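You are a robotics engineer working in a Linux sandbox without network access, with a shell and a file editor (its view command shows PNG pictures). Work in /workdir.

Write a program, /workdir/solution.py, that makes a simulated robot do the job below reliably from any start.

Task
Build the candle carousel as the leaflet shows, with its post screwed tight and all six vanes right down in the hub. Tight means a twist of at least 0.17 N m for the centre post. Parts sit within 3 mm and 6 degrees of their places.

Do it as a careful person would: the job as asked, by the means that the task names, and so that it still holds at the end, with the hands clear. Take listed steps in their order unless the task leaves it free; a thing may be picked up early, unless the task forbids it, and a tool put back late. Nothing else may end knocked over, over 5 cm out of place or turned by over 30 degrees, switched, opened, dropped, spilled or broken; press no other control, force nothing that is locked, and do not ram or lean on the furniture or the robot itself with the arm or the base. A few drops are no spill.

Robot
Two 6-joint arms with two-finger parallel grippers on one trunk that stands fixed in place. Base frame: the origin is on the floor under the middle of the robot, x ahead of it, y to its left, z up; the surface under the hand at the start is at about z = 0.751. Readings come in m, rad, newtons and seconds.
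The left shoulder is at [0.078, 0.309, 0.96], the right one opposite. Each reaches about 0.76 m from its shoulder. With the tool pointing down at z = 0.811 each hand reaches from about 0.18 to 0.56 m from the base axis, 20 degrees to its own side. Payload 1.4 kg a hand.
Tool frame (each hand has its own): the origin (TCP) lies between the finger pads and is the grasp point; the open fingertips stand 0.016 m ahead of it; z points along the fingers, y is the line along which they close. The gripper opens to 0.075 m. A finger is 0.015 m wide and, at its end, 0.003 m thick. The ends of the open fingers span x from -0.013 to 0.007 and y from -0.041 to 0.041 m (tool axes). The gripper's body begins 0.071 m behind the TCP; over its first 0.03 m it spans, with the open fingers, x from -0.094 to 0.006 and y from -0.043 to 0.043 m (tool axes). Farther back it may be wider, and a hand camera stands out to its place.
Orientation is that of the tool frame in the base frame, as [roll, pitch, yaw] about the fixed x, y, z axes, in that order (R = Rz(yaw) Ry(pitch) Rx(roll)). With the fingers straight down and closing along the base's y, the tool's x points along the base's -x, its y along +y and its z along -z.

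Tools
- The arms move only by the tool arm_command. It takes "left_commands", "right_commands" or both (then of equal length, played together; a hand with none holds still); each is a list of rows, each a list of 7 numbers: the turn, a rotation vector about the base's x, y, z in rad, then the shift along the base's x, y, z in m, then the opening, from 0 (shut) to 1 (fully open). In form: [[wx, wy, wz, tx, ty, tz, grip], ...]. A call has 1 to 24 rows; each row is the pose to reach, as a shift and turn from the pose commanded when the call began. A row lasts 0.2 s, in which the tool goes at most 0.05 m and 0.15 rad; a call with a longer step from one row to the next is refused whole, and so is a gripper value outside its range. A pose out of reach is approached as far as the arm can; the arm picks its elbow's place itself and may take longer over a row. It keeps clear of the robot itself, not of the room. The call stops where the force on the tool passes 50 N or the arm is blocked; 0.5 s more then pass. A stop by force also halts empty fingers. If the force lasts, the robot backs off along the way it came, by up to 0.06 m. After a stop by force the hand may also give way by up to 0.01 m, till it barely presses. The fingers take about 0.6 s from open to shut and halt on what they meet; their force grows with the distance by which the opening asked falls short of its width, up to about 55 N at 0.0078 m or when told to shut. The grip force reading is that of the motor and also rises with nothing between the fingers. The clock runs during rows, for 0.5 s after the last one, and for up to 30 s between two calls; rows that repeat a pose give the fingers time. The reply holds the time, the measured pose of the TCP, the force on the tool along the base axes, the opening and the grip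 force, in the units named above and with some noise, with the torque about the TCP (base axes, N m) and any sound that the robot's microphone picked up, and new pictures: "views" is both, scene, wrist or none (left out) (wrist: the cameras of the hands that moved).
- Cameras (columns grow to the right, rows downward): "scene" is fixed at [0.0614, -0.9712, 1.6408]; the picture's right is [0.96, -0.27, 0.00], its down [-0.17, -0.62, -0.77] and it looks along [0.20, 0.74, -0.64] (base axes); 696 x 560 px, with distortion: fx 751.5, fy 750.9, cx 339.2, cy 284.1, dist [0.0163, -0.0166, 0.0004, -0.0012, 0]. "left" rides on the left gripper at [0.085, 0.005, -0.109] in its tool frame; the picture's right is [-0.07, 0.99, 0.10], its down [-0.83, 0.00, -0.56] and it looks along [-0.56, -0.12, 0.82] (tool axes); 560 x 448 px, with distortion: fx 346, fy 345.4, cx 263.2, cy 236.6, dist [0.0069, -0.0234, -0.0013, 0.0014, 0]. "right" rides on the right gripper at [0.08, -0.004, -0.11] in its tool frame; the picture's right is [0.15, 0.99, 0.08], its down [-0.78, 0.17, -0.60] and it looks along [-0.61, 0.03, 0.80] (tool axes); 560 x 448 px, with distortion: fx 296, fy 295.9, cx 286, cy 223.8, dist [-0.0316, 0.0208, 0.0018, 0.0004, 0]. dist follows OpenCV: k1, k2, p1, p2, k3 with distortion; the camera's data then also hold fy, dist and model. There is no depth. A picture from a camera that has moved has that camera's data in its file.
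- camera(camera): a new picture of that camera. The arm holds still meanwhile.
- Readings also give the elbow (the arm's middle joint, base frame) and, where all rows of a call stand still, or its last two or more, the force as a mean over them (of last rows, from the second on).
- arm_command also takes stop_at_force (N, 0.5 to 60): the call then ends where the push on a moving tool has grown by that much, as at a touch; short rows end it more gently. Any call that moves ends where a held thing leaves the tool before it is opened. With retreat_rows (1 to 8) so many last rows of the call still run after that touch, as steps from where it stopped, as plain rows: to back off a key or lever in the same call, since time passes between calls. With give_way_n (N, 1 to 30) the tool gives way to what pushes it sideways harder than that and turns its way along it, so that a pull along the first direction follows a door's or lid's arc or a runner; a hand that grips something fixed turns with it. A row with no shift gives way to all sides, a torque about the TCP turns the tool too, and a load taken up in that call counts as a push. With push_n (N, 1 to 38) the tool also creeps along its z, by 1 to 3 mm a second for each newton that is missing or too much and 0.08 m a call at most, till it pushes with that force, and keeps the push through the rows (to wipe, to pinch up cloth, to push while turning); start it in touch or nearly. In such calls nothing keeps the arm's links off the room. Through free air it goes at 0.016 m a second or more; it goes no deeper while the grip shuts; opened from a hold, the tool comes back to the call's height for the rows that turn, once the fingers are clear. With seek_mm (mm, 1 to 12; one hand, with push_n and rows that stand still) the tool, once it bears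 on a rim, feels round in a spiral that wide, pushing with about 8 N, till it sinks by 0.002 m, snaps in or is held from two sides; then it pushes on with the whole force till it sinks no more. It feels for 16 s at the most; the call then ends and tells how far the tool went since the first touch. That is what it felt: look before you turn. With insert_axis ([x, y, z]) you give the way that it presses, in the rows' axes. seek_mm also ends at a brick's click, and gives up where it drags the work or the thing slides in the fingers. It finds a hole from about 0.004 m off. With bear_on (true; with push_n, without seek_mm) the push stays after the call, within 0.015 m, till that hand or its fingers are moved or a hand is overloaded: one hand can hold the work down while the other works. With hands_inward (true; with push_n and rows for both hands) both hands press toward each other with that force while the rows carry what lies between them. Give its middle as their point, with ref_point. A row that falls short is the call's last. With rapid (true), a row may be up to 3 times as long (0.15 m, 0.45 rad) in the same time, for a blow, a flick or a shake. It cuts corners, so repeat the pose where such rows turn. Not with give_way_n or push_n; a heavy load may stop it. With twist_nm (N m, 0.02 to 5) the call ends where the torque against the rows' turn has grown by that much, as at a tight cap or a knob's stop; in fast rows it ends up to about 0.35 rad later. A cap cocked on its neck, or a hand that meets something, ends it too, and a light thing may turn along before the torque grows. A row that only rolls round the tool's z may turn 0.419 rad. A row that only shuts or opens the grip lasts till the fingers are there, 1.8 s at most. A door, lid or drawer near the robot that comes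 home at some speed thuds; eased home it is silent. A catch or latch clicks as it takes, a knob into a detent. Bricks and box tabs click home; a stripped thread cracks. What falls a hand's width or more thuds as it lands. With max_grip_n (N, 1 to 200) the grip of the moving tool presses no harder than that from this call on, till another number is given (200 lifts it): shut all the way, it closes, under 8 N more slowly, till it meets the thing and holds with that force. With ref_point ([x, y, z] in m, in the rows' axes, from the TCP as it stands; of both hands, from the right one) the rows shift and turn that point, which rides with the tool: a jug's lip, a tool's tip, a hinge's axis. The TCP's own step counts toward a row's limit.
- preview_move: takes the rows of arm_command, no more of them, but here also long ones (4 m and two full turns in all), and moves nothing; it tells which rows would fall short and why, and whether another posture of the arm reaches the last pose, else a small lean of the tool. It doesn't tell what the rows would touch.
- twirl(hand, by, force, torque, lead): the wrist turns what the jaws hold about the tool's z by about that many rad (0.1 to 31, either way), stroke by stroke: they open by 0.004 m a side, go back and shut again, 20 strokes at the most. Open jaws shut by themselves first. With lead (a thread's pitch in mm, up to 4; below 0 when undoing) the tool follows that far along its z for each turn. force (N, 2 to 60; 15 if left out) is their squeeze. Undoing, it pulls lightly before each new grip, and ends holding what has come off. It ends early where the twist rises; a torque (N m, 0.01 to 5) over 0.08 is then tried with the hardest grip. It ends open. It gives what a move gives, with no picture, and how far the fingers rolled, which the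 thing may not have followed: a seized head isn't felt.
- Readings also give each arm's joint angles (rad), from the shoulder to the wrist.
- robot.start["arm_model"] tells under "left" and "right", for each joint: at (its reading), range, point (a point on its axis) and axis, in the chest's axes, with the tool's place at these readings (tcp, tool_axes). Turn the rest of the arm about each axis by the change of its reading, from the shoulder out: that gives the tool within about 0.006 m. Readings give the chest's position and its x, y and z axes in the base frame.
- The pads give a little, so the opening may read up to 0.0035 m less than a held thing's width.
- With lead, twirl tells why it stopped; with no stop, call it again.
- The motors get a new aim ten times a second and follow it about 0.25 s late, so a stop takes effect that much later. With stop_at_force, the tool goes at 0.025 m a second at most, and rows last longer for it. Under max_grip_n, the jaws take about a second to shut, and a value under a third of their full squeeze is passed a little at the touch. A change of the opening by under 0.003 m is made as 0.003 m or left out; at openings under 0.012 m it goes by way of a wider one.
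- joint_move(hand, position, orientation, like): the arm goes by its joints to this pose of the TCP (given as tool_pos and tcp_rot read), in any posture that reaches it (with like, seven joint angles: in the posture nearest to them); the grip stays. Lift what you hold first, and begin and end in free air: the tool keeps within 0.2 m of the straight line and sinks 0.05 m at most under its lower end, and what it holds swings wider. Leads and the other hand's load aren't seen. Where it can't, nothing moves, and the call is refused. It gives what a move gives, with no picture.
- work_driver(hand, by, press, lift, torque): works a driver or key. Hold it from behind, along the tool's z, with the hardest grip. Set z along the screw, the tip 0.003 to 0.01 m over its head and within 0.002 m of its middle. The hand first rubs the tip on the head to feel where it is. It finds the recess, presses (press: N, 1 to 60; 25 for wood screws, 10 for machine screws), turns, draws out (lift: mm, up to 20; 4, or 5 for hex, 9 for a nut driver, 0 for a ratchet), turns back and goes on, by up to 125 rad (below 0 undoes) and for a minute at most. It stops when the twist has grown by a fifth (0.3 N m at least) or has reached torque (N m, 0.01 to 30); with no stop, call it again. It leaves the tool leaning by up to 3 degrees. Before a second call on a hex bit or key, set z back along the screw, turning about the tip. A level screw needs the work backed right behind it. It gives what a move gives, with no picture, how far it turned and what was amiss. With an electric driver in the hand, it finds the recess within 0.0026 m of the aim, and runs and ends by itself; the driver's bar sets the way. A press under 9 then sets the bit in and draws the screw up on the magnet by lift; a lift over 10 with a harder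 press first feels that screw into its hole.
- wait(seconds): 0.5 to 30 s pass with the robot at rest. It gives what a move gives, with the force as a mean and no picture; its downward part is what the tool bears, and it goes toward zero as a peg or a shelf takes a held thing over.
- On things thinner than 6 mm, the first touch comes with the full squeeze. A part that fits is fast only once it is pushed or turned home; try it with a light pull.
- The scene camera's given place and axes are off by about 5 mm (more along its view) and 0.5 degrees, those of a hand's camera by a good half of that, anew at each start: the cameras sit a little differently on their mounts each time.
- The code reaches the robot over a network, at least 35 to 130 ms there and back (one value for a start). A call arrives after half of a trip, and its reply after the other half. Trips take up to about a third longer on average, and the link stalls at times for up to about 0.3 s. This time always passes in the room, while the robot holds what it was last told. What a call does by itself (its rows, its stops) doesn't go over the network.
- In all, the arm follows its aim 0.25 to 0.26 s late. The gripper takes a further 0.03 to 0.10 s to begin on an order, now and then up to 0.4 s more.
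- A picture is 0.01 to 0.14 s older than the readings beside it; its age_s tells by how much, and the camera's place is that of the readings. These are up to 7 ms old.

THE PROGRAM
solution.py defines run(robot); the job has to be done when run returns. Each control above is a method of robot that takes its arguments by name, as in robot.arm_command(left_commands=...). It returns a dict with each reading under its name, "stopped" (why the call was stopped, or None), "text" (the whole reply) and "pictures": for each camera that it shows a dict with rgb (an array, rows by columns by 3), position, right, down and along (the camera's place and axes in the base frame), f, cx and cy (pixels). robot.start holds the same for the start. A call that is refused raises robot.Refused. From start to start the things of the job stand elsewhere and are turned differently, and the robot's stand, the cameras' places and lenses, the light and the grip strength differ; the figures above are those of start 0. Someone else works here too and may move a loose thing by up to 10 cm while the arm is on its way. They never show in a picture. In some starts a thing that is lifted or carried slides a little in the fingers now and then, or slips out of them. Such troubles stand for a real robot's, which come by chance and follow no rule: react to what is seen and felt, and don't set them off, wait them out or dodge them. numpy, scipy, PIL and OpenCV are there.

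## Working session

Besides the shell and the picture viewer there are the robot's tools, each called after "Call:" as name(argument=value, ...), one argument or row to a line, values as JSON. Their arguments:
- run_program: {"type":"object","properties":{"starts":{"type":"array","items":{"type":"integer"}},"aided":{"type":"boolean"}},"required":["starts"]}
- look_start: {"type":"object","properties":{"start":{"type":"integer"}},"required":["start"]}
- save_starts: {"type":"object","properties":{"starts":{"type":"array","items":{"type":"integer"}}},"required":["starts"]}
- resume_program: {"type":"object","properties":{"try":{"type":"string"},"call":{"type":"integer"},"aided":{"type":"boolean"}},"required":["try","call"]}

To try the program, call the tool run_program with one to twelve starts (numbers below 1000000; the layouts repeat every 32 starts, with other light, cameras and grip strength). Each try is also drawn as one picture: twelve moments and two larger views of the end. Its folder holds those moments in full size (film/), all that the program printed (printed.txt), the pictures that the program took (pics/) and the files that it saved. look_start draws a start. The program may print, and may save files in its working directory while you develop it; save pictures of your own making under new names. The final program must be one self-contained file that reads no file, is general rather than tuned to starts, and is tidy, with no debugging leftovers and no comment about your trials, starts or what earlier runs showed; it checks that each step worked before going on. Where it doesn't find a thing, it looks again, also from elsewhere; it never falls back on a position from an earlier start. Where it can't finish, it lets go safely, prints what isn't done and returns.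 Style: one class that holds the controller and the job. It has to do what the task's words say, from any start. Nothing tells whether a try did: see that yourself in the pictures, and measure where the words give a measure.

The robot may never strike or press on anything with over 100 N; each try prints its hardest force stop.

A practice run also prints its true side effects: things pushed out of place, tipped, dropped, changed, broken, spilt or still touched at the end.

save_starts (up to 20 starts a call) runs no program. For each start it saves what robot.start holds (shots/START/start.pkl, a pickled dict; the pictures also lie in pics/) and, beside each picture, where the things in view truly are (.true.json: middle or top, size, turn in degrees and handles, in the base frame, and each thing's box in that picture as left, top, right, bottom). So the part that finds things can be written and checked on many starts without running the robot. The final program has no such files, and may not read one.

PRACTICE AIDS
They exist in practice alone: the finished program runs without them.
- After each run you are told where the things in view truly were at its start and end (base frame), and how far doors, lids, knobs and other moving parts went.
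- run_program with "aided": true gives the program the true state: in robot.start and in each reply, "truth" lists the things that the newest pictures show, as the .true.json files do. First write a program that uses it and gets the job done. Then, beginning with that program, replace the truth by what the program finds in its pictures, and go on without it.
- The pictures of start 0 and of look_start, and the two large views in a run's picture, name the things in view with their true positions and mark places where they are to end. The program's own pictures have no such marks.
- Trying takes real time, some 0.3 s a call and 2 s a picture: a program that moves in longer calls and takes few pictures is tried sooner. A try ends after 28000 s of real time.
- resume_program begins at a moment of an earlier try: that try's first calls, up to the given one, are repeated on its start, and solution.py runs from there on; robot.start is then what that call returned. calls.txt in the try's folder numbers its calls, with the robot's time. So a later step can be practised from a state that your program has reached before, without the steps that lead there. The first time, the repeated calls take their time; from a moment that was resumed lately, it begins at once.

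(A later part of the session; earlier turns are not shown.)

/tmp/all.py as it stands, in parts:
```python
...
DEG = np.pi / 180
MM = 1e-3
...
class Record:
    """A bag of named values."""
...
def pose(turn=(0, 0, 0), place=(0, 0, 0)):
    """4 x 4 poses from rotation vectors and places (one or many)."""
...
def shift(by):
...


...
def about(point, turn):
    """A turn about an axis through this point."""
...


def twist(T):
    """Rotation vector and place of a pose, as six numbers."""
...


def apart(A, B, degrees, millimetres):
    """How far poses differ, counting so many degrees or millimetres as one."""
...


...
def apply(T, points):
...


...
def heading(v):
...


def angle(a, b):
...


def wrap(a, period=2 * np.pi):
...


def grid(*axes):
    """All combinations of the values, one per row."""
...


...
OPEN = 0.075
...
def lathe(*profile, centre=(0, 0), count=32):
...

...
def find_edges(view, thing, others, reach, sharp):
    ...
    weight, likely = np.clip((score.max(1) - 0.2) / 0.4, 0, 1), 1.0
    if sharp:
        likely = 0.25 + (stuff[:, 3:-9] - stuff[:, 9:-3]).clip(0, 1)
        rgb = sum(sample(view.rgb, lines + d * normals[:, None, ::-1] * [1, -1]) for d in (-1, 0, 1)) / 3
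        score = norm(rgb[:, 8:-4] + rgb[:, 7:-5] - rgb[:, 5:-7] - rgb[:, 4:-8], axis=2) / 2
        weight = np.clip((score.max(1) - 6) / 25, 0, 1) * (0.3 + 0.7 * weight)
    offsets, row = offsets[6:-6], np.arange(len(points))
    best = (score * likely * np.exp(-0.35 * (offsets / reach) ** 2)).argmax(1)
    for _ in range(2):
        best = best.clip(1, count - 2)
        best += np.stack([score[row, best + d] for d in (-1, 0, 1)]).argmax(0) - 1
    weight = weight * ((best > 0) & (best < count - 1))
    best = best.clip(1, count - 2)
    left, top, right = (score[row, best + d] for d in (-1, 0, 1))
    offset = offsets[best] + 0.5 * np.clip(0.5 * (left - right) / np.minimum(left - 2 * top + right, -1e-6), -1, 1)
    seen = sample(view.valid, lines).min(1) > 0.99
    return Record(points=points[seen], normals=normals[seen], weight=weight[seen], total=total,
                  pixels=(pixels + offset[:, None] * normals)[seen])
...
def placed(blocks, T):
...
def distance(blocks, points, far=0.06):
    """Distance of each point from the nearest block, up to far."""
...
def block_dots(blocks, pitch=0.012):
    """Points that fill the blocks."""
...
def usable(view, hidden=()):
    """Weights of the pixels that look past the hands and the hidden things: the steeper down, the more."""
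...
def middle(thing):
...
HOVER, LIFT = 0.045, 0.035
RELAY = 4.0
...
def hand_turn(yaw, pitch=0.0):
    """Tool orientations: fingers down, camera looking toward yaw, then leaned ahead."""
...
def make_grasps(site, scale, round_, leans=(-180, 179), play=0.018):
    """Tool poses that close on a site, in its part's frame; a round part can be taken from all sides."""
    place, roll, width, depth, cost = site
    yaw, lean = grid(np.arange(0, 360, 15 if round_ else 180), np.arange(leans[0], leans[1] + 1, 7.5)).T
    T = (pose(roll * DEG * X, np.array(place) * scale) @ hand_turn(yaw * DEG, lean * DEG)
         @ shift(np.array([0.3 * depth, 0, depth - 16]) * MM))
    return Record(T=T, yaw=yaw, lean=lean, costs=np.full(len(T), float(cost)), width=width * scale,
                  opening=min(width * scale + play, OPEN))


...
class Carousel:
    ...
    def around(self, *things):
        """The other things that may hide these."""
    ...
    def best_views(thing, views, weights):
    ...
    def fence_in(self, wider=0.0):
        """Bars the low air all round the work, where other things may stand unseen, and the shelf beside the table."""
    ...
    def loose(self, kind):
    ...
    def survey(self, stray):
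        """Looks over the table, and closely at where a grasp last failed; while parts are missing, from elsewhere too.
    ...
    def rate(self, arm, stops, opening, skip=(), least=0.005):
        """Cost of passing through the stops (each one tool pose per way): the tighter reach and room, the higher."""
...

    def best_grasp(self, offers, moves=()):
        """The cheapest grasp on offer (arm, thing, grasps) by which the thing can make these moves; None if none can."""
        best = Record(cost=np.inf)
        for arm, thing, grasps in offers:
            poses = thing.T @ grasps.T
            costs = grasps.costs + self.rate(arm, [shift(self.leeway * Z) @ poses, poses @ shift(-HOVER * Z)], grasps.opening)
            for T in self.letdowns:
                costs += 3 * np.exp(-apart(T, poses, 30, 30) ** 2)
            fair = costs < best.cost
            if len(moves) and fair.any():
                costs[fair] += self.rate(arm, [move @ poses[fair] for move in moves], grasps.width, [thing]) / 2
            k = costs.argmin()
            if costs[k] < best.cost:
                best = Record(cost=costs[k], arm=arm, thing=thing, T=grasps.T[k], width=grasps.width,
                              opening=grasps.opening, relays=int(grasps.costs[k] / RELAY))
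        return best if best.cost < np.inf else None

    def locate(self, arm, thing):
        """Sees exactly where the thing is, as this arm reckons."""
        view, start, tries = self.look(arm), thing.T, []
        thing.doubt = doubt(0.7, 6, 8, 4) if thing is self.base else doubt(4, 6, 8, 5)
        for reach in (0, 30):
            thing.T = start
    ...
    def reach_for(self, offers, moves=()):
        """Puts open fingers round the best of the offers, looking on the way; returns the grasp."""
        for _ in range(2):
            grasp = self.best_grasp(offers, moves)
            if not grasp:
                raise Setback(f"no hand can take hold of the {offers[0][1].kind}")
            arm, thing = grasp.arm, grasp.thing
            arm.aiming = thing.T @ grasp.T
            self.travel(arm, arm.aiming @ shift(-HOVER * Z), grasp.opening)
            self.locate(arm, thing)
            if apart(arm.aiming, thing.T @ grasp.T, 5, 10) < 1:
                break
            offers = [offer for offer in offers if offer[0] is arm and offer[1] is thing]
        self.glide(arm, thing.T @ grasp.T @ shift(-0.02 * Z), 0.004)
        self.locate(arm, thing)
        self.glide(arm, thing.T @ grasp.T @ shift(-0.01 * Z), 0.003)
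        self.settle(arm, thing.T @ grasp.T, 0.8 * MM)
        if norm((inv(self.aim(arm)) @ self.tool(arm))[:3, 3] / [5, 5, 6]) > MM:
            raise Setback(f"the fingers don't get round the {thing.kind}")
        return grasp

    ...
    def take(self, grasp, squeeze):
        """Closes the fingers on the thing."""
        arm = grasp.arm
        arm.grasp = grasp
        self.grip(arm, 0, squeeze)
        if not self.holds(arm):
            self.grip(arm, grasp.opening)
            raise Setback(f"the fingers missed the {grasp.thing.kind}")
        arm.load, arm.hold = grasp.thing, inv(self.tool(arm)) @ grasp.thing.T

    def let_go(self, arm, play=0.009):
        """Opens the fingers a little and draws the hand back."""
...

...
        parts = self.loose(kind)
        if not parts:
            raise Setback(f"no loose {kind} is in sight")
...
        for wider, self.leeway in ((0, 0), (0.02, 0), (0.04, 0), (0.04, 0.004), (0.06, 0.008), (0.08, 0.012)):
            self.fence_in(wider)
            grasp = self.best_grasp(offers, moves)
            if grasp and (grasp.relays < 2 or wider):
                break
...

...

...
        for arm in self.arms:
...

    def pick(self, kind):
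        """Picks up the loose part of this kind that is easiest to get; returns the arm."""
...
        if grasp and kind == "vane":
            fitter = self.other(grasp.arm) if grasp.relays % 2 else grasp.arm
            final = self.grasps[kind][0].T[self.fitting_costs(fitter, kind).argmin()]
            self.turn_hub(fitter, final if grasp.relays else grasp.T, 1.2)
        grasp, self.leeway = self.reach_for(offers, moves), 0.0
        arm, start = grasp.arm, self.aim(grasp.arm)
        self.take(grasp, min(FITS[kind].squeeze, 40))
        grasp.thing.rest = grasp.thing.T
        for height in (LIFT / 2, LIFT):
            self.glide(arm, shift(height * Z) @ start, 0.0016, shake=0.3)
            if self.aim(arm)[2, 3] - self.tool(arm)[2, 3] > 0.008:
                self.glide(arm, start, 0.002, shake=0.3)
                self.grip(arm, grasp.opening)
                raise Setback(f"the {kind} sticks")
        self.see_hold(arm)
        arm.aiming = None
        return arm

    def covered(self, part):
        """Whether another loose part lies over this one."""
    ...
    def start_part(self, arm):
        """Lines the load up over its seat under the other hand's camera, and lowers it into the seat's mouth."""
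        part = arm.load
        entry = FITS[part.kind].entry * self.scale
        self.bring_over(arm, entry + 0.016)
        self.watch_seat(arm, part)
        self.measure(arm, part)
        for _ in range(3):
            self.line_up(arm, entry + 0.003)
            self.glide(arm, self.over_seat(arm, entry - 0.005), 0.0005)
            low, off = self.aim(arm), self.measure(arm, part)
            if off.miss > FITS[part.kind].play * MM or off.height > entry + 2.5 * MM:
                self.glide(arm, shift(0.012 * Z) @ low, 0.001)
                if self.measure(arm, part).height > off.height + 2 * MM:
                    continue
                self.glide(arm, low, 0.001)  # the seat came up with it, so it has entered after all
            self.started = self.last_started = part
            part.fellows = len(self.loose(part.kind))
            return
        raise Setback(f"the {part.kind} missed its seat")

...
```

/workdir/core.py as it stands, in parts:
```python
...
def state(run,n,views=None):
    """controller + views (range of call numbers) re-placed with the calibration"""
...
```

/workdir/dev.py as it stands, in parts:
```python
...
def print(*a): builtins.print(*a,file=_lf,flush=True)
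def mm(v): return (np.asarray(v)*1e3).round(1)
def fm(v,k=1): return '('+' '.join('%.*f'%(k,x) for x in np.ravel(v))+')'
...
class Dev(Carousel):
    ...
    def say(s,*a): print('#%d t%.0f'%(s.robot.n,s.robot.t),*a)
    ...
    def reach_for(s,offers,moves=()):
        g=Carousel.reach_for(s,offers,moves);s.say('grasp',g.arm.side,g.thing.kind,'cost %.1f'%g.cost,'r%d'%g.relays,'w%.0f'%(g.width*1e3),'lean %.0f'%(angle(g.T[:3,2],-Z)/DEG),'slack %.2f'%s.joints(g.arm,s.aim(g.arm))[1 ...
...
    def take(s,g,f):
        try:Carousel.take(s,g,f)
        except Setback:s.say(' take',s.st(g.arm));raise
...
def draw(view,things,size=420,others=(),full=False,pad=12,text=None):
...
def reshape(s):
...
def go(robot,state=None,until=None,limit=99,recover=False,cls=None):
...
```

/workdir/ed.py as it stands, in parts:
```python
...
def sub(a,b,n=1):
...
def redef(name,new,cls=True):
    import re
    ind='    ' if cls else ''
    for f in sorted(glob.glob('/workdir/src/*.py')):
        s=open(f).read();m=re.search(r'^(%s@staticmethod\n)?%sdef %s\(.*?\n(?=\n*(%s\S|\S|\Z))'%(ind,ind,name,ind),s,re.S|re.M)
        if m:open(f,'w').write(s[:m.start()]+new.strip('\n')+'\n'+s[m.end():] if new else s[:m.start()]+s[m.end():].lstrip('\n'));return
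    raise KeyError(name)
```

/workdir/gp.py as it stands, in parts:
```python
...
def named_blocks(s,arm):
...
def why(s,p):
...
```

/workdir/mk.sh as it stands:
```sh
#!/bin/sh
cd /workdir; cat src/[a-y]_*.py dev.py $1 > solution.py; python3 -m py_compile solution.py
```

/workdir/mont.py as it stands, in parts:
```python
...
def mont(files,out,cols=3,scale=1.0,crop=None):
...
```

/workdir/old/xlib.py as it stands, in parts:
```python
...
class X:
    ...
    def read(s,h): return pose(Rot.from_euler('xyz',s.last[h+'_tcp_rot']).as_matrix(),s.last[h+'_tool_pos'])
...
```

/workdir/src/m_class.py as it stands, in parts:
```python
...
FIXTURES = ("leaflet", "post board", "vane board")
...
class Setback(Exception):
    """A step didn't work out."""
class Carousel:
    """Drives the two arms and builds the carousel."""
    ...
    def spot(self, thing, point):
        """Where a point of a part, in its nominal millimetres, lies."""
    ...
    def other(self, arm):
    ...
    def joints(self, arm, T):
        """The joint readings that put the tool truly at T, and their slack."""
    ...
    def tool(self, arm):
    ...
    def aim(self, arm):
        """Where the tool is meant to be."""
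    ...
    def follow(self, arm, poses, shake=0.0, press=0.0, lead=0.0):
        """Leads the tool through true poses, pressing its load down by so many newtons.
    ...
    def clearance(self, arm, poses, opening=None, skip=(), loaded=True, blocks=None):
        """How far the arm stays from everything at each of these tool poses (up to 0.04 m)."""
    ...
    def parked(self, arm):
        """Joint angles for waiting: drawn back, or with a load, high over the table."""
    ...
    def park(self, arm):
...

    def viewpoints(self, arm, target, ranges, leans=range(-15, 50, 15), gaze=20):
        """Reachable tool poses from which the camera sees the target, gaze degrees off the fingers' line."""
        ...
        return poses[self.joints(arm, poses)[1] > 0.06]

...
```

```bash
cd /workdir && export OMP_NUM_THREADS=1 && cat > e2.py <<'EOF'
from ed import *
redef('viewpoints','''
    @staticmethod
    def postures(arm, place, leans):
        """Tool poses at this place, leaned ahead by these degrees, and leaned aside and turned in many ways."""
        yaw, ahead, aside = grid(range(-105, 106, 15), leans, range(-45, 46, 15)).T * DEG
        return (shift(place) @ hand_turn(heading(place - arm.shoulder), ahead)
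                @ pose(aside[:, None] * X) @ pose(yaw[:, None] * Z))

    def viewpoints(self, arm, target, ranges, leans=range(-15, 50, 15), gaze=20):
        """Reachable tool poses from which the camera sees the target, gaze degrees off the fingers' line."""
        seen_at = arm.mount[:3, 3] + np.outer(ranges, [-np.sin(gaze * DEG), 0, np.cos(gaze * DEG)])
        poses = self.postures(arm, target, leans)[:, None] @ shift(-seen_at)
        return poses[self.joints(arm, poses)[1] > 0.06]
''')
sub('''    def pick(self, kind):
        """Picks up the loose part of this kind that is easiest to get; returns the arm."""
        parts = self.loose(kind)
        if not parts:
            raise Setback(f"no loose {kind} is in sight")
        free = [part for part in parts if not self.covered(part)]
        offers, moves = self.offers(self.arms, free or parts), [shift(LIFT * Z)]
        for wider, self.leeway in ((0, 0), (0.02, 0), (0.04, 0), (0.04, 0.004), (0.06, 0.008), (0.08, 0.012)):
            self.fence_in(wider)
            grasp = self.best_grasp(offers, moves)
            if grasp and (grasp.relays < 2 or wider):
                break
''','''    def easiest(self, kind, moves):
        """The offers for loose parts of this kind and the best of them, with more allowances till there is one."""
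        parts = self.loose(kind)
        if not parts:
            raise Setback(f"no loose {kind} is in sight")
        offers = self.offers(self.arms, [part for part in parts if not self.covered(part)] or parts)
        for wider, self.leeway in ((0, 0), (0.02, 0), (0.04, 0), (0.04, 0.004), (0.06, 0.008), (0.08, 0.012)):
            self.fence_in(wider)
            grasp = self.best_grasp(offers, moves)
            if grasp and (grasp.relays < 2 or wider):
                break
        return offers, grasp

    def drag_ways(self, vane, head, tail):
        """Free ways, as rows of shifts, along which a vane can be drawn by its head; the most promising come first."""
        ways = np.linspace(0, lathe((0.035, 0), (0.06, 0), (0.09, 0), count=16), 24, axis=1)
        turns = wrap(heading(head + ways - tail) - heading(head - tail))
        poses = shift(ways) @ about(head, turns[..., None] * Z) @ vane.T
        dots = block_dots(vane.blocks) @ np.swapaxes(poses[..., :3, :3], 2, 3) + poses[..., None, :3, 3]
        blocks = self.fences + [b for other in self.around(vane) for b in placed(other.blocks, other.T)]
        room = distance(blocks, dots + 0.003 * Z).min(2)
        snag = (min(room[0, 0], 0) - room.min(1)).clip(0)
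        start, offers, costs = vane.T, self.offers(self.arms, [vane]), []
        for vane.T in poses[:, -1]:
            reach = min(norm((middle(vane) - arm.shoulder)[:2]) for arm in self.arms)
            brink = apply(inv(self.bench), middle(vane))[0] < 0.06
            costs.append(getattr(self.best_grasp(offers), "cost", 20) / 4 + 30 * max(reach, 0.5) + 99 * brink)
        vane.T = start
        return ways[np.argsort(costs + snag / MM)[:8]]

    def drag(self, vane):
        """Draws a vane to a better place with shut fingertips set on its flatter end; tells whether it tried."""
        ends = self.spot(vane, [(64, 0, 0), (0, 0, -10)])
        head, tail = ends if abs((vane.T @ pose(30 * DEG * X))[2, 2]) > abs(vane.T[2, 1]) else ends[::-1]
        offers, leeway, self.leeway = [], self.leeway, 0.0
        for arm in self.arms:
            poses = self.postures(arm, head + 0.004 * Z, range(0, 61, 12))
            poses = poses @ shift(np.sign(poses[:, 2, :3]) * [6, 2.6, 16] * MM)
            grasps = Record(T=inv(vane.T) @ poses, costs=angle(poses[:, :3, 2], -Z), width=0.0, opening=1 * MM)
            offers.append((arm, vane, grasps))
        for way in self.drag_ways(vane, head, tail):
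            if self.best_grasp(offers, shift(way[5::6])):
                arm = self.reach_for(offers, shift(way[5::6])).arm
                self.follow(arm, [shift(-0.003 * Z) @ self.aim(arm)] * 8, 0, np.linspace(0, 3, 8))
                self.follow(arm, shift(way) @ self.aim(arm), 0, 3, lead=1)
                self.let_go(arm)
                self.letdowns = [self.aim(arm)]
                self.park(arm)
                self.survey(1.0)
                return True
        self.leeway = leeway
        return False

    def pick(self, kind):
        """Picks up the loose part of this kind that is easiest to get; returns the arm."""
        moves = [shift(LIFT * Z)]
        offers, grasp = self.easiest(kind, moves)
        for _ in range(2 * (kind == "vane")):
            vane = grasp.thing if grasp else offers[0][1]
            failures = sum(norm(T[:3, 3] - middle(vane)) < 0.07 for T in self.letdowns)
            if (self.leeway > 0.005 or failures > 1) and self.drag(vane):
                offers, grasp = self.easiest(kind, moves)
''')
sub('''    def take(s,g,f):''','''    def drag(s,v):
        s.say('drag from',fm(middle(v),3));r=Carousel.drag(s,v);s.say('dragged',r);return r
    def drag_ways(s,*a):
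        W=Carousel.drag_ways(s,*a);s.say('ways',fm(W[:3,-1,:2]*1e3,0));return W
    def take(s,g,f):''')
EOF
python3 e2.py && grep -n "def gap" -A3 src/*.py && grep -n "def middle" -A3 src/*.py && cat > t10.py <<'EOF'
from core import *
s=state('038_start30',1096)[0];reshape(s);v=s.loose('vane')[0]
t=time.time();o,g=s.easiest('vane',[shift(LIFT*Z)]);print(g,s.leeway,time.time()-t)
class E(Exception):pass
def rf(offers,moves):
    g=s.best_grasp(offers,moves);T=v.T@g.T;print('way',mm(moves[-1][:3,3]),g.cost,'lean',angle(T[:3,2],-Z)/DEG,s.joints(g.arm,T));raise E
s.reach_for=rf
dw=s.drag_ways
def d2(*a):
    W=dw(*a);print(mm(W[:,-1,:2]).tolist(),time.time()-t);return W
s.drag_ways=d2
try:print(s.drag(v))
except E:print(time.time()-t)
print([x.kind for x in s.around(v)])
EOF
python3 t10.py
```

```text
src/e_search.py:86:def gap(thing, other):
src/e_search.py-87-    return norm(middle(thing) - middle(other))
src/e_search.py-88-
src/e_search.py-89-
src/e_search.py:82:def middle(thing):
src/e_search.py-83-    return apply(thing.T, np.mean([piece.centre for piece in thing.shape.pieces[:2]], axis=0))
src/e_search.py-84-
src/e_search.py-85-
None 0.012 0.9930417537689209
[[23.0, -55.4], [-13.4, -32.3], [-0.0, -35.0], [34.4, -83.1], [42.4, -42.4], [-24.7, -24.7], [13.4, -32.3], [63.6, -63.6]] 7.91883397102356
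way [ 23.  -55.4   0. ] 2.6517992020474623 lean 38.60643404412221 (array([ 0.244,  1.12 ,  1.041,  0.412, -0.268,  1.544]), array(0.27))
8.053906202316284
['vane board']
```

```bash
cd /workdir && cat > x2.py <<'EOF'
def run(robot):
    go(robot,state='038_start30/state_1096.pkl',limit=5)
EOF
./mk.sh x2.py
```

```text
(no output)
```

Call:
resume_program(
  try="038_start30",
  call=1096,
  aided=true,
)

```text
start 30: the program ran to its end; ended at 3409 s after 635 calls; force stops 0; side effects: none; picture: runs/039_start30/film.png
truly, at the start (base frame, m): carousel base middle [0.515, 0.125, 0.776], turned 111.0 degrees; thin red candle middle [0.444, -0.079, 0.816], turned -26.0 degrees; thin red candle middle [0.442, -0.13, 0.816], turned -159.0 degrees; thin red candle middle [0.44, -0.181, 0.816], turned -170.0 degrees; thin red candle middle [0.438, -0.233, 0.816], turned -163.0 degrees; vane hub middle [0.552, -0.08, 0.783], turned -132.0 degrees; wooden vane middle [0.471, 0.497, 0.792], turned -99.0 degrees; wooden vane middle [0.557, 0.483, 0.792], turned -99.0 degrees; wooden vane middle [0.68, 0.482, 0.777], turned -113.0 degrees; wooden vane middle [0.45, 0.368, 0.792], turned -99.0 degrees; wooden vane middle [0.535, 0.353, 0.792], turned -99.0 degrees; wooden vane middle [0.621, 0.339, 0.792], turned -99.0 degrees; centre post middle [0.607, -0.193, 0.851], turned -161.0 degrees; mould half middle [0.538, -0.447, 0.808], turned -8.0 degrees; carousel post board middle [0.528, -0.159, 0.774], turned -92.0 degrees; vane board middle [0.546, 0.416, 0.776], turned -99.0 degrees
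truly, at the end (base frame, m): carousel base middle [0.457, 0.099, 0.776], turned 110.0 degrees; thin red candle middle [0.48, 0.147, 0.819], turned 173.0 degrees; thin red candle middle [0.435, 0.051, 0.819], turned -97.0 degrees; thin red candle middle [0.505, 0.077, 0.819], turned -37.0 degrees; vane hub middle [0.457, 0.099, 0.936], turned 107.0 degrees; wooden vane middle [0.439, 0.156, 0.949], turned 107.0 degrees; wooden vane middle [0.416, 0.056, 0.947], turned -133.0 degrees; wooden vane middle [0.676, 0.476, 0.777], turned -110.0 degrees; wooden vane middle [0.398, 0.112, 0.947], turned 168.0 degrees; wooden vane middle [0.497, 0.143, 0.952], turned 47.0 degrees; wooden vane middle [0.474, 0.042, 0.949], turned -73.0 degrees; centre post middle [0.457, 0.099, 0.862], turned -37.0 degrees; mould half middle [0.538, -0.447, 0.808], turned -8.0 degrees; vane board middle [0.546, 0.415, 0.776], turned -100.0 degrees; carousel post board middle [0.528, -0.159, 0.774], turned -92.0 degrees
```

```bash
cd /workdir && ./lr 039_start30 0 2000 'locate hub|map 6' | head -70; grep -n "" runs/039_start30/calls.txt | sed -n 1,16p | cut -c1-250
```

```text
#1096 CHECKPOINT install vane
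#1096 drag from (0.703 0.464 0.778)
#1096 ways (23 -55 -13 -32 -0 -35)
#1098 locate vane (1.2 0.5 -1.0)d (-2.9 -2.0 3.7)mm m0.92 err(20 -15 1) tilt 35/33 dyaw -3
#1100 locate vane (-0.1 -0.0 -0.9)d (-0.7 1.4 0.4)mm m0.94 err(21 -15 1) tilt 35/33 dyaw -4
#1105 grasp left vane cost 2.7 r0 w0 lean 70 slack 0.26 lag(0.0 -0.5 -0.2) F(-1 -1 -0) w0.0
 vane (0.70 0.46 0.78) 0.99 err(20 -20 -6) tilt 35/33 dyaw -2
#1151 dragged True
#1151 drag from (0.704 0.460 0.776)
#1151 ways (23 -55 -0 -35 -13 -32)
#1153 locate vane (1.8 0.3 0.8)d (-7.5 -3.7 1.3)mm m1.00 err(21 -13 -2) tilt 34/33 dyaw -2
#1155 locate vane (-0.1 -0.0 -0.1)d (0.2 0.2 0.4)mm m0.99 err(21 -14 -2) tilt 34/33 dyaw -2
#1157 grasp left vane cost 2.8 r0 w0 lean 54 slack 0.29 lag(-0.3 0.3 0.4) F(-1 -1 1) w0.0
 vane (0.71 0.46 0.78) 0.96 err(21 -16 -1) tilt 35/33 dyaw -1
#1203 dragged True
Setback: no hand can take hold of the vane.
#1203 at install > fetch > pick > reach_for > reach_for
 vane (0.71 0.46 0.78) 0.98 err(21 -16 -4) tilt 35/33 dyaw -1
#1244 drag from (0.706 0.464 0.779)
#1244 ways (-0 -90 -0 -60 -25 -25)
#1246 locate vane (1.4 0.1 -0.2)d (-2.6 -1.5 1.0)mm m1.00 err(22 -13 -2) tilt 34/33 dyaw -1
#1248 locate vane (0.1 -0.2 -0.1)d (-0.1 -0.1 0.0)mm m0.99 err(22 -13 -1) tilt 33/33 dyaw -1
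#1252 grasp left vane cost 3.1 r0 w0 lean 53 slack 0.22 lag(-0.2 -0.5 0.5) F(-1 -1 -0) w0.0
 vane (0.71 0.46 0.78) 0.93 err(20 -14 1) tilt 35/33 dyaw -2
#1298 dragged True
#1298 drag from (0.706 0.461 0.783)
#1298 ways (-0 -60 23 -55 34 -83)
#1300 locate vane (2.1 0.7 -1.1)d (2.1 2.9 1.4)mm m0.92 err(21 -17 -0) tilt 34/33 dyaw -3
#1302 locate vane (0.4 0.1 3.4)d (2.6 -4.2 1.1)mm m0.96 err(19 -19 1) tilt 33/33 dyaw -0
#1304 grasp left vane cost 2.9 r0 w0 lean 69 slack 0.28 lag(0.4 -0.1 0.2) F(1 -0 1) w0.0
 vane (0.71 0.46 0.78) 0.93 err(21 -15 0) tilt 35/33 dyaw -1
#1350 dragged True
Setback: no hand can take hold of the vane.
#1350 at install > fetch > pick > reach_for > reach_for
 vane (0.71 0.46 0.78) 0.95 err(20 -15 -1) tilt 35/33 dyaw -1
#1391 drag from (0.707 0.459 0.782)
#1391 ways (-25 -25 -13 -32 -32 -13)
#1393 locate vane (1.6 -0.2 -0.1)d (-1.2 0.6 -2.2)mm m0.99 err(21 -13 -2) tilt 34/33 dyaw -1
#1395 locate vane (0.1 -0.0 -0.1)d (0.1 0.4 0.7)mm m0.97 err(21 -14 -2) tilt 33/33 dyaw -1
#1397 grasp left vane cost 2.6 r0 w0 lean 52 slack 0.28 lag(-0.3 -0.1 0.3) F(-1 -0 -0) w0.0
 vane (0.70 0.46 0.78) 0.71 err(16 -15 0) tilt 36/33 dyaw -2
#1443 dragged True
#1443 drag from (0.699 0.460 0.783)
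#1443 ways (23 -55 -0 -35 34 -83)
#1445 locate vane (1.8 0.8 -1.1)d (-2.8 2.7 2.8)mm m0.92 err(20 -14 1) tilt 35/33 dyaw -3
#1447 locate vane (0.3 0.1 -0.2)d (1.7 0.8 -0.0)mm m0.95 err(20 -16 1) tilt 34/33 dyaw -3
#1451 grasp left vane cost 2.6 r0 w0 lean 71 slack 0.30 lag(-0.4 -0.4 1.3) F(-0 0 1) w0.0
 vane (0.71 0.46 0.78) 0.98 err(22 -16 -1) tilt 35/33 dyaw -2
#1497 dragged True
Setback: no hand can take hold of the vane.
#1497 at install > fetch > pick > reach_for > reach_for
 vane (0.71 0.46 0.78) 0.57 err(28 -15 -6) tilt 33/33 dyaw -3
#1545 grasp left hub cost 1.4 r0 w0 lean 23 slack 0.47 lag(-0.0 -0.2 -0.9) F(0 0 1) w0.0
#1557 grasp left hub cost 1.4 r0 w0 lean 23 slack 0.39 lag(-0.1 -0.1 -0.8) F(-3 1 -0) w0.0
#1564 locate vane (-1.8 0.8 3.0)d (1.8 -8.6 2.7)mm m0.92 err(22 -15 -2) tilt 34/33 dyaw -1
#1566 locate vane (-0.1 -0.5 -4.8)d (4.9 -1.1 2.8)mm m0.66 err(18 -20 2) tilt 34/33 dyaw -5
#1568 locate vane (0.1 0.6 4.8)d (-5.7 -1.0 -1.4)mm m0.93 err(22 -15 1) tilt 35/33 dyaw -1
Setback: the fingers don't get round the vane.
#1578 at install > fetch > pick > reach_for > reach_for
 vane (0.70 0.46 0.78) 0.71 err(20 -19 -1) tilt 35/33 dyaw -2
#1621 drag from (0.704 0.455 0.781)
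#1621 ways (-55 -23 -0 -60 -0 -90)
#1623 locate vane (1.3 -0.1 0.1)d (-4.3 -0.5 -2.5)mm m0.99 err(21 -14 -2) tilt 34/33 dyaw -2
#1625 locate vane (0.1 -0.0 -0.0)d (-0.4 -0.0 0.1)mm m0.98 err(21 -14 -2) tilt 34/33 dyaw -2
#1628 grasp left vane cost 2.8 r0 w0 lean 53 slack 0.29 lag(-0.1 0.3 -0.9) F(-1 -1 -1) w0.0
 vane (0.70 0.46 0.78) 0.97 err(21 -16 -3) tilt 35/33 dyaw -2
#1674 dragged True
#1674 drag from (0.700 0.461 0.780)
#1674 ways (23 -55 -13 -32 -0 -35)
#1676 locate vane (0.3 -0.0 -2.2)d (-1.8 -2.5 2.2)mm m0.84 err(19 -14 1) tilt 35/33 dyaw -4
1:1 4.3 s arm_command
2:2 5.9 s arm_command
3:3 6.0 s camera
4:4 10.1 s arm_command
5:5 10.2 s camera
6:6 12.9 s arm_command
7:7 13.0 s camera
8:8 14.7 s arm_command
9:9 14.7 s camera
10:10 17.6 s arm_command
11:11 17.7 s camera
12:12 21.2 s arm_command
13:13 21.3 s camera
14:14 24.4 s arm_command
15:15 24.5 s camera
16:16 26.4 s arm_command
```

```bash
cd /workdir && ls -d runs/*start8 runs/*start23 runs/*start40 2>/dev/null; for d in runs/*start8 runs/*start23; do ls $d | grep state | tr '\n' ' '; echo; done; cat mc.py; grep -n "!#1069" runs/038_start28/out.txt | cut -c1-300; grep "Setback: stopped" runs/038_start28/out.txt
```

```text
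runs/021_start8
runs/022_start23
runs/022_start8
runs/028_start8
runs/035_start23
runs/035_start8
state_cal.pkl state_raw.pkl 
state_cal.pkl state_raw1.pkl state_raw2.pkl 

state_0.pkl state_1065.pkl state_1239.pkl state_1316.pkl state_1371.pkl state_1373.pkl state_171.pkl state_447.pkl state_491.pkl state_56.pkl state_622.pkl state_674.pkl state_72.pkl state_725.pkl state_789.pkl state_791.pkl state_982.pkl 
state_raw1.pkl 
state_0.pkl state_202.pkl state_451.pkl state_513.pkl state_564.pkl state_57.pkl state_608.pkl state_649.pkl state_699.pkl state_70.pkl state_759.pkl state_819.pkl state_832.pkl state_854.pkl state_905.pkl state_991.pkl 
# Monte Carlo: can dropped parts be picked?
from core import *
import re,multiprocessing as mp,gp
L={'vane':[(-29,13),(150,-4),(-90,-12),(100,-10)],'candle':[(90,0)],'post':[(91,0)],'hub':[(0,0),(90,0),(180,0)]}
def one(a):
    run,kind=a;n=[int(x) for x in re.findall(r'#(\d+) t\d+ CHECKPOINT install '+kind,open(rundir(run)+'/out.txt').read())][-1]
    s=state(run,n)[0];reshape(s);s.letdowns=[];s.fence_in()
    for a in s.arms:a.meant=s.parked(a)
    p=s.loose(kind)[0];s.things=[t for t in s.things if t.kind!=kind or t is p];O=s.offers(s.arms,[p]);g=np.random.default_rng(1);R=[];y0=p.T[1,3]
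    B=[b for t in s.things if t is not p for b in placed(t.blocks,t.T)];C=np.vstack([q.corners for q in p.shape.pieces])
    for j,(r,pi) in enumerate(L[kind]):
        k=0
        while k<N:
            T=pose(g.uniform(0,6.3)*Z)@pose(pi*DEG*Y)@pose(r*DEG*X);c=apply(T,C);by=s.base.T[1,3]
            T[:3,3]=np.r_[s.bench[0,3]+g.uniform(.04,.33),g.uniform(*(sorted([by-.15,by+.4]) if kind=='vane' else [by-.42,by+.15])),s.table]-np.r_[c.mean(0)[:2],c[:,2].min()]
            for up in (0,.0056,.012):
                if distance(B,apply(T,C)+up*Z).min()>-1e-4:break
            else:continue
            p.T=shift(up*Z)@T;k+=1
            for lev,(w,s.leeway) in enumerate(((0.02,0),(0.04,0),(0.04,.004),(0.06,.008),(.08,.012))):
                s.fence_in(w);G=s.best_grasp(O,[shift(LIFT*Z)])
                if G:break
            R.append((j,lev if G else 5,*(middle(p)-s.base.T[:3,3])[:2],middle(p)[0],heading(p.T[:3,0])/DEG))
    return R
N=int(sys.argv[2]) if len(sys.argv)>2 else 20
if __name__=='__main__':
  for kind in sys.argv[1].split(','):
    with mp.Pool(2) as P:R=np.array(sum(P.map(one,[('036_start%d'%k,kind) for k in (9,10,11,12,13,15)],1),[]))
    for j,l in enumerate(L[kind]):
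        r=R[R[:,0]==j];print(kind,l,np.bincount(r[:,1].astype(int),minlength=6),*[fm(x[2:5]*100,0) for x in r[r[:,1]==5][:10]])
306:  !#1069 arm_command stopped in row 1 (left hand): the force on the tool passed its limit at 50 N (the readings are from after the stop); the commanded pose is now the measured one
Setback: stopped in row 1 (left hand): the force on the tool passed its limit at 50 N (the readings are from after the stop); the commanded pose is now the measured one.
```

```bash
cd /workdir && export OMP_NUM_THREADS=1 && cat > t11.py <<'EOF'
from core import *
import re,multiprocessing as mp
def mk(place,roll,skew,width,depth,scale,play=.018):
    g=make_grasps(((0,0,0),0,width,depth,0),scale,False,play=play+.012*np.tan(min(abs(skew),45)*DEG)*(abs(skew)<60))
    g.T=pose(roll*DEG*X,np.array(place)*scale)@pose(skew*DEG*Z)@g.T;return g
def merge(L):
    return Record(T=np.vstack([g.T for g in L]),costs=np.concatenate([g.costs for g in L]),width=L[0].width,opening=L[0].opening)
def fams(sc):
    F={}
    for x in (2,12,20,26):
        for d in (0,20,40):F['stem%d/%d'%(x,d)]=merge([mk((x,0,0),r,k*d,11,4,sc) for r in (np.arange(-67.5,91,22.5) if x>3 else (-22,0,22)) for k in ((-1,1) if d else (1,))])
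    for x,w in ((45,28),(60,36),(74,42)):
        for d in (0,20):F['blade%d/%d'%(x,d)]=merge([mk((x,0,0),30,k*d,w,4,sc) for k in ((-1,1) if d else (1,))])
    F['tabx']=mk((0,0,-17),0,90,9.2,4,sc)
    F['tab45']=merge([mk((0,0,-17),0,k*45,9.2,4,sc) for k in (-1,1)])
    return F
def test(s,p,F):
    out=[]
    for k,g in F.items():
        lev=9
        for s.leeway in (0,.004):
            if s.best_grasp([(a,p,g) for a in s.arms],[shift(LIFT*Z)]):lev=s.leeway*1e3;break
        out.append(lev)
    return out
if __name__=='__main__':
  for run,n in (('038_start30',1096),('039_start30',1350),('035_start8',1373),('035_start23',991)):
    s=state(run,n)[0];reshape(s);s.letdowns=[];s.fence_in(.04);F=fams(s.scale)
    for a in s.arms:a.meant=s.parked(a);a.load=None
    for p in s.loose('vane'):
        if p.T[2,2]>.99:continue
        O=s.offers(s.arms,[p]);r=[]
        for s.leeway in (0,.004,.008,.012):r.append(bool(s.best_grasp(O,[shift(LIFT*Z)])))
        print(run,fm(middle(p),2),r,{k:v for k,v in zip(F,test(s,p,F)) if v<9} if not r[0] else '')
EOF
python3 t11.py
```

```text
038_start30 (0.70 0.46 0.78) [False, False, False, False] {'stem12/40': 4.0, 'blade60/20': 4.0}
039_start30 (0.71 0.46 0.78) [False, False, False, False] {'stem12/40': 0.0, 'blade60/20': 4.0}
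035_start8 (0.73 0.48 0.75) [False, False, False, False] {}
035_start8 (0.42 0.35 0.75) [True, True, True, True] 
035_start8 (0.72 0.47 0.76) [False, False, True, True] {}
035_start8 (0.54 0.49 0.77) [True, True, True, True] 
035_start23 (0.56 0.06 0.77) [True, True, True, True] 
035_start23 (0.55 0.07 0.79) [True, True, True, True] 
035_start23 (0.73 0.24 0.77) [False, False, False, False] {}
```

```bash
cd /workdir && export OMP_NUM_THREADS=1 && cat > t12.py <<'EOF'
from t11 import *
import gp
ims=[]
for run,n,y in (('035_start8',1373,.4),('035_start23',991,.2)):
    s,V,TR=state(run,n,(72,202 if '23' in run else 171));reshape(s);s.letdowns=[];s.fence_in(.04);F=fams(s.scale)
    for a in s.arms:a.meant=s.parked(a);a.load=None
    P=[p for p in s.loose('vane') if middle(p)[0]>.68];p=max(P,key=lambda p:p.match);s.things=[t for t in s.things if t is p or t not in P]
    C=apply(p.T,np.vstack([q.corners for q in p.shape.pieces]));print(run,'low',mm(C[:,2].min()-s.table),p.match)
    gp.why(s,p);arm=s.left;B=gp.named_blocks(s,arm)
    for k,g in F.items():
        P=np.array([p.T@g.T,p.T@g.T@shift(-HOVER*Z),shift(LIFT*Z)@p.T@g.T]);sl=s.joints(arm,P)[1].min(0);K=np.flatnonzero((sl>.03))
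        if not len(K):continue
        R=np.array([s.clearance(arm,P[j,K],g.opening,loaded=False) for j in range(3)]);i=R.min(0).argmax();j=R[:,i].argmin()
        r=[s.clearance(arm,P[j,K[i]][None],g.opening,loaded=False,blocks=[b])[0] for n,b in B];print('   ',k,len(K),'%.1f'%(R[j,i]*1e3),B[np.argmin(r)][0],j,end=';')
    print()
    for v in s.best_views(p,V,[usable(v) for v in V])[:2]:ims.append(draw(v,[p]+[t for t in s.things if t.kind in FIXTURES],full=True,size=700))
cv2.imwrite('v/a.png',mont(ims,2))
EOF
cat mont.py; python3 t12.py
```

```text
import sys,cv2,numpy as np
def mont(files,out,cols=3,scale=1.0,crop=None):
    ims=[]
    for f in files:
        im=cv2.imread(f) if isinstance(f,str) else f
        if crop: im=im[crop[1]:crop[3],crop[0]:crop[2]]
        im=cv2.resize(im,None,fx=scale,fy=scale,interpolation=cv2.INTER_CUBIC if scale>1 else cv2.INTER_AREA)
        if isinstance(f,str): cv2.putText(im,f[-28:],(2,12),0,0.4,(0,255,255),1)
        ims.append(im)
    h=max(i.shape[0] for i in ims);w=max(i.shape[1] for i in ims)
    rows=(len(ims)+cols-1)//cols
    M=np.zeros((rows*h,cols*w,3),np.uint8)
    for k,i in enumerate(ims): M[k//cols*h:k//cols*h+i.shape[0],k%cols*w:k%cols*w+i.shape[1]]=i
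    cv2.imwrite(out,M)
if __name__=='__main__':
    mont(sys.argv[4:],sys.argv[1],int(sys.argv[2]),float(sys.argv[3]))
035_start8 low -3.2 0.9391634980988594
vane 5 (0.726 0.480 0.748) rpy (136 0 -101)
   left 2 ['y0 l-157 c9.0 -7.1 table@0']
   left 4 ['y180 l-172 c8.0 -17.1 vane board4.0@0', 'y0 l-157 c8.0 -18.2 vane board4.0@0']
   left 5 ['y180 l-172 c8.0 -24.7 table@0', 'y180 l-165 c8.0 -25.0 table@0']
   left 9 ['y0 l-45 c11.0 -44.8 table@1', 'y0 l-37 c11.0 -45.0 table@1']
   left 11 ['y180 l15 c11.0 -17.9 vane board4.1@1', 'y0 l0 c11.0 -18.2 vane board4.1@0']Traceback (most recent call last):
  File "/workdir/t12.py", line 14, in <module>
    r=[s.clearance(arm,P[j,K[i]][None],g.opening,loaded=False,blocks=[b])[0] for n,b in B];print('   ',k,len(K),'%.1f'%(R[j,i]*1e3),B[np.argmin(r)][0],j,end=';')
                                                                                           ~~~~~^^^^^^^^^^^^^^^^^^^^^^^^^^^^^^^^^^^^^^^^^^^^^^^^^^^^^^^^^^^^^^^^^
TypeError: print() got an unexpected keyword argument 'end'
```

```bash
cd /workdir && export OMP_NUM_THREADS=1 && sed -i "s/;print('   ',k/;builtins.print('   ',k/; s/cv2.imwrite('v\/a.png',mont(ims,2))/mont(ims,'v\/a.png',2)/" t12.py && python3 t12.py | tail -12
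```

```text
   left 5 ['y180 l-172 c8.0 -24.7 table@0', 'y180 l-165 c8.0 -25.0 table@0']
   left 9 ['y0 l-45 c11.0 -44.8 table@1', 'y0 l-37 c11.0 -45.0 table@1']
   left 11 ['y180 l15 c11.0 -17.9 vane board4.1@1', 'y0 l0 c11.0 -18.2 vane board4.1@0']
    stem2/20 5 -61.5 table 1;    stem2/40 20 -23.5 vane board4.0 0;    stem12/0 51 -5.9 table 0;    stem12/20 77 -7.7 table 0;    stem12/40 71 -9.9 vane board4.0 0;    stem20/0 55 -6.0 table 0;    stem20/20 84 -7.2 table 0;    stem20/40 76 -10.7 vane board4.1 0;    stem26/0 56 -6.0 table 0;    stem26/20 89 -7.2 table 0;    stem26/40 79 -10.7 vane board4.1 0;    blade60/20 1 -95.4 table 0;    blade74/20 1 -95.4 table 0;    tabx 4 -40.9 table 0;    tab45 6 -39.3 table 0;
035_start23 low -0.8 0.6666666666666666
vane 9 (0.727 0.236 0.768) rpy (-91 -15 -99)
   left 0 ['y0 l-127 c8.0 -34.5 table@0', 'y180 l172 c8.0 -36.1 table@0']
   left 1 ['y0 l157 c8.5 -70.4 table@1']
   left 6 ['y180 l142 c8.5 -26.4 vane board4.2@1', 'y180 l150 c8.5 -28.6 table@0']
   left 8 ['y0 l-135 c11.0 -79.1 table@1', 'y0 l-142 c11.0 -90.5 table@1']
   left 9 ['y180 l172 c11.0 -7.8 vane board4.1@0', 'y0 l-142 c11.0 -8.7 vane board4.1@0']
    stem2/0 50 -8.7 table 0;    stem2/20 77 -9.6 table 0;    stem2/40 47 -8.1 table 0;    stem12/0 66 -2.5 table 0;    stem12/20 112 -3.9 table 0;    stem12/40 93 -2.8 vane board4.1 0;    stem20/0 69 -0.6 table 0;    stem20/20 113 -1.5 table 0;    stem20/40 98 -0.0 table 0;    stem26/0 69 1.0 vane board4.0 0;    stem26/20 112 0.2 table 0;    stem26/40 100 1.7 table 0;    blade45/20 4 -63.6 table 0;    blade60/20 4 -59.2 table 0;    blade74/20 4 -55.1 table 0;    tabx 7 -6.5 vane board4.1 0;    tab45 14 -21.0 vane board4.1 1;
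```

View /workdir/v/a.png

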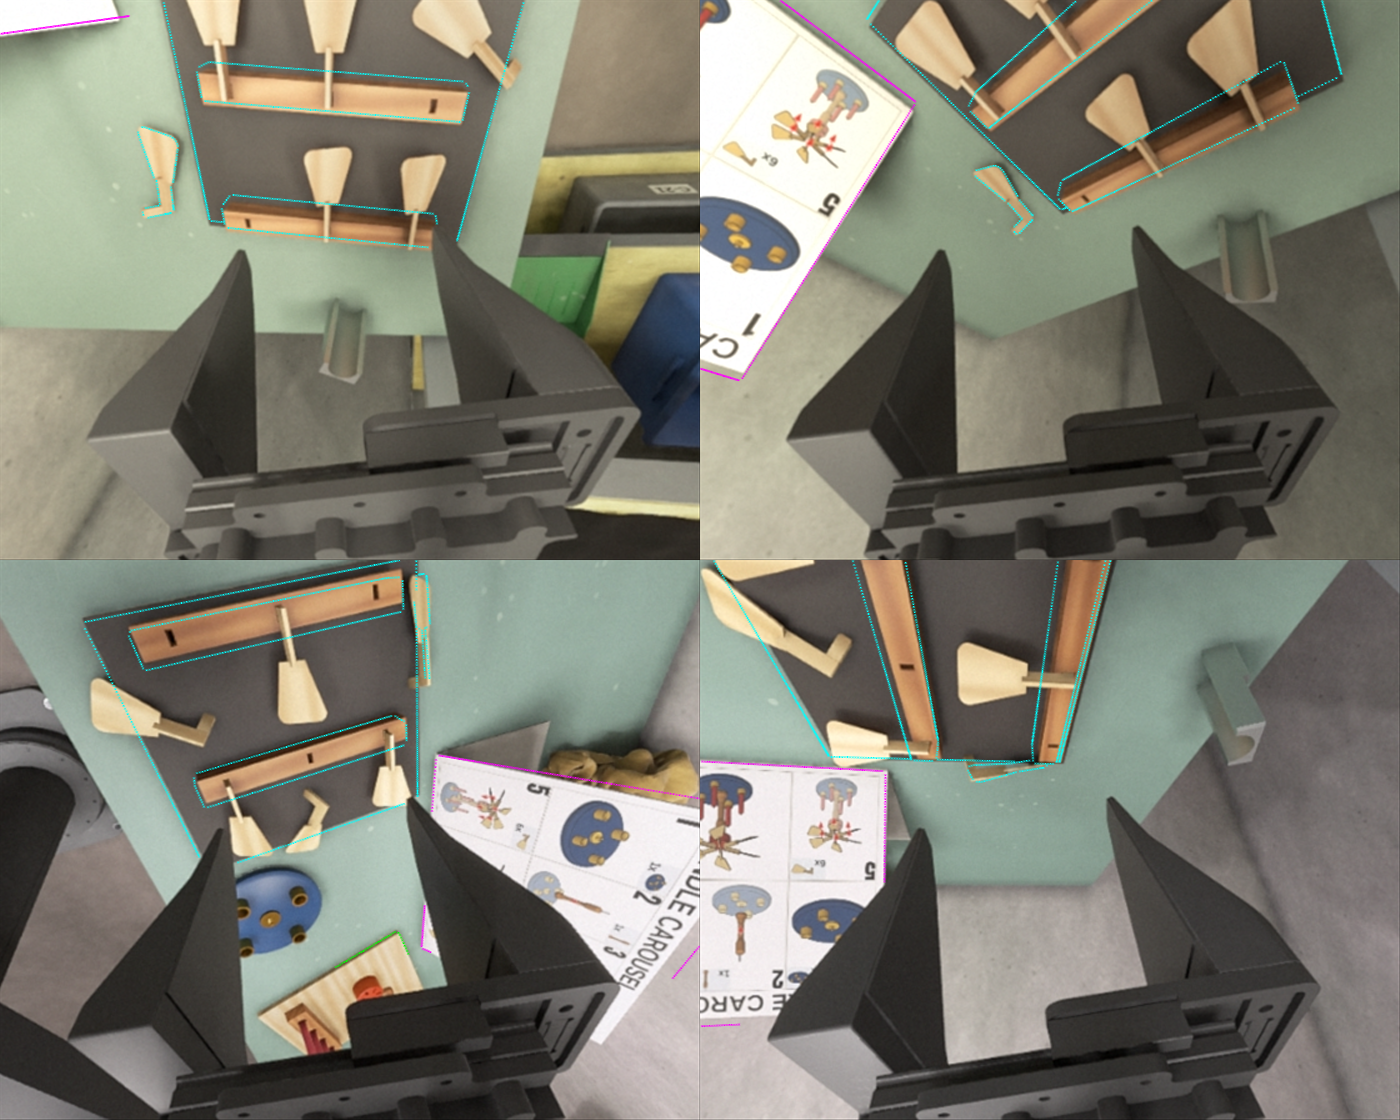

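```bash
cd /workdir && export OMP_NUM_THREADS=1 && cp -r src src_drag && cat > e3.py <<'EOF'
from ed import *
redef('drag_ways','');redef('drag','');redef('easiest','');redef('postures','')
s=open('dev.py').read();a=s.index('    def drag(s,v)');b=s.index('    def take(s,g,f)');open('dev.py','w').write(s[:a]+s[b:])
redef('viewpoints','''
    def viewpoints(self, arm, target, ranges, leans=range(-15, 50, 15), gaze=20):
        """Reachable tool poses from which the camera sees the target, gaze degrees off the fingers' line."""
        yaw, ahead, aside = grid(range(-105, 106, 15), leans, range(-45, 46, 15)).T * DEG
        poses = hand_turn(heading(target - arm.shoulder), ahead) @ pose(aside[:, None] * X) @ pose(yaw[:, None] * Z)
        seen_at = arm.mount[:3, 3] + np.outer(ranges, [-np.sin(gaze * DEG), 0, np.cos(gaze * DEG)])
        poses = shift(target) @ poses[:, None] @ shift(-seen_at)
        return poses[self.joints(arm, poses)[1] > 0.06]
''')
sub('''        moves = [shift(LIFT * Z)]
        offers, grasp = self.easiest(kind, moves)
        for _ in range(2 * (kind == "vane")):
            vane = grasp.thing if grasp else offers[0][1]
            failures = sum(norm(T[:3, 3] - middle(vane)) < 0.07 for T in self.letdowns)
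            if (self.leeway > 0.005 or failures > 1) and self.drag(vane):
                offers, grasp = self.easiest(kind, moves)
''','''        parts = self.loose(kind)
        if not parts:
            raise Setback(f"no loose {kind} is in sight")
        free = [part for part in parts if not self.covered(part)]
        offers, moves = self.offers(self.arms, free or parts), [shift(LIFT * Z)]
        if kind == "vane":
            offers += [(arm, part, slanted(grasps, play)) for arm, part, grasps in offers for play in (0.01, 0.02)]
        for wider, self.leeway in ((0, 0), (0.02, 0), (0.04, 0), (0.04, 0.003), (0.06, 0.006), (0.08, 0.009)):
            self.fence_in(wider)
            grasp = self.best_grasp(offers, moves)
            if grasp and (grasp.cost < 2 * RELAY or wider):
                break
''')
redef('best_grasp','''
    def best_grasp(self, offers, moves=()):
        """The cheapest grasp on offer (arm, thing, grasps) by which the thing can make these moves, or None."""
        best = Record(cost=np.inf)
        for arm, thing, grasps in offers:
            poses, costs = thing.T @ grasps.T, grasps.costs + grasps.risks
            for T in self.letdowns:
                costs += 3 * np.exp(-apart(T, poses, 30, 30) ** 2)
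            fair = costs < best.cost
            if fair.any():
                stops = [shift(self.leeway * Z) @ poses[fair], poses[fair] @ shift(-HOVER * Z)]
                costs[fair] += self.rate(arm, stops, grasps.opening)
            fair = costs < best.cost
            if len(moves) and fair.any():
                stops = [move @ poses[fair] for move in moves]
                costs[fair] += self.rate(arm, stops, grasps.width, [thing]) / 2
            k = costs.argmin()
            if costs[k] < best.cost:
                best = Record(cost=costs[k], arm=arm, thing=thing, T=grasps.T[k], held=grasps.held[k],
                              width=grasps.width, opening=grasps.opening, relays=int(grasps.costs[k] / RELAY))
        return best if best.cost < np.inf else None
''')
sub('''    return Record(T=T, yaw=yaw, lean=lean, costs=np.full(len(T), float(cost)), width=width * scale,
                  opening=min(width * scale + play, OPEN))
''','''    return Record(T=T, held=T, place=np.array(place) * scale, yaw=yaw, lean=lean, costs=np.full(len(T), float(cost)),
                  risks=0.0, width=width * scale, opening=min(width * scale + play, OPEN))


def slanted(grasps, play):
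    """The same grasps, begun at a slant: the closing fingers turn the part till it is held as by the straight ones."""
    slants = lathe((18 * DEG, 0), (36 * DEG, 0), count=8)[:, [0, 2, 1]]
    turns = about(grasps.place, slants @ grasps.T[0, :3, :3].T)
    return Record(T=np.vstack(turns[:, None] @ grasps.T), held=np.tile(grasps.T, (len(turns), 1, 1)),
                  costs=np.tile(grasps.costs, len(turns)), risks=np.repeat(5 + 3 * norm(slants, axis=1), len(grasps.T)),
                  width=grasps.width, opening=grasps.width + play)
''')
sub('''        arm.load, arm.hold = grasp.thing, inv(self.tool(arm)) @ grasp.thing.T
''','''        arm.load, arm.hold = grasp.thing, inv(self.tool(arm)) @ grasp.thing.T @ grasp.T @ inv(grasp.held)
''')
sub('''        for _ in range(2):
            grasp = self.best_grasp(offers, moves)''','''        for _ in range(3):
            grasp = self.best_grasp(offers, moves)''')
sub('''        if norm((inv(self.aim(arm)) @ self.tool(arm))[:3, 3] / [5, 5, 6]) > MM:''','''        if norm((inv(self.aim(arm)) @ self.tool(arm))[:3, 3] * [1, 1, 0.8]) > 0.005 + self.leeway:''')
sub("""'w%.0f'%(g.width*1e3),""","""'w%.0f'%(g.width*1e3),*['SLANT %.0f at %s lee %.0f'%(x,fm(apply(g.held,.012*Z)/s.scale,0),s.leeway*1e3) for x in [norm(twist(inv(g.T)@g.held)[:3])/DEG] if x>1 or s.leeway],""")
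EOF
python3 e3.py && cat > t13.py <<'EOF'
from core import *
class E(Exception):pass
def choose(s,kind='vane'):
    R=[]
    def rf(o,m):R.append(s.best_grasp(o,m));raise E
    s.reach_for=rf;s.turn_hub=lambda *a:0
    try:s.pick(kind)
    except E:pass
    return R[0]
def show(s,g): return 'none' if not g else 'cost %.1f r%d w%.0f/%.0f slant %.0f at %s lee %.0f lean %.0f'%(g.cost,g.relays,g.width*1e3,g.opening*1e3,norm(twist(inv(g.T)@g.held)[:3])/DEG,fm(apply(g.held,.012*Z)/s.scale,0),s.leeway*1e3,angle((g.thing.T@g.T)[:3,2],-Z)/DEG)
if __name__=='__main__':
  for run,n in (('038_start30',1096),('039_start30',1350),('035_start8',1373),('035_start23',991)):
    s=state(run,n)[0];reshape(s);s.letdowns=[]
    for a in s.arms:a.meant=s.parked(a);a.load=None
    P=s.loose('vane');T=s.things
    for p in P:
        if middle(p)[0]<.68:continue
        s.things=[t for t in T if t is p or t not in P];t=time.time();print(run,show(s,choose(s)),'%.1fs'%(time.time()-t))
EOF
python3 t13.py
```

```text
038_start30 cost 16.6 r2 w47/57 slant 18 at (75 1 -2) lee 6 lean 46 3.8s
039_start30 cost 16.5 r2 w47/57 slant 18 at (75 1 -2) lee 6 lean 46 3.8s
035_start8 cost 17.6 r2 w2/12 slant 36 at (69 13 7) lee 3 lean 49 3.2s
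035_start8 cost 12.0 r1 w2/22 slant 18 at (69 -13 -7) lee 0 lean 60 1.4s
035_start23 cost 11.4 r1 w2/22 slant 18 at (67 -13 -7) lee 0 lean 49 1.4s
```

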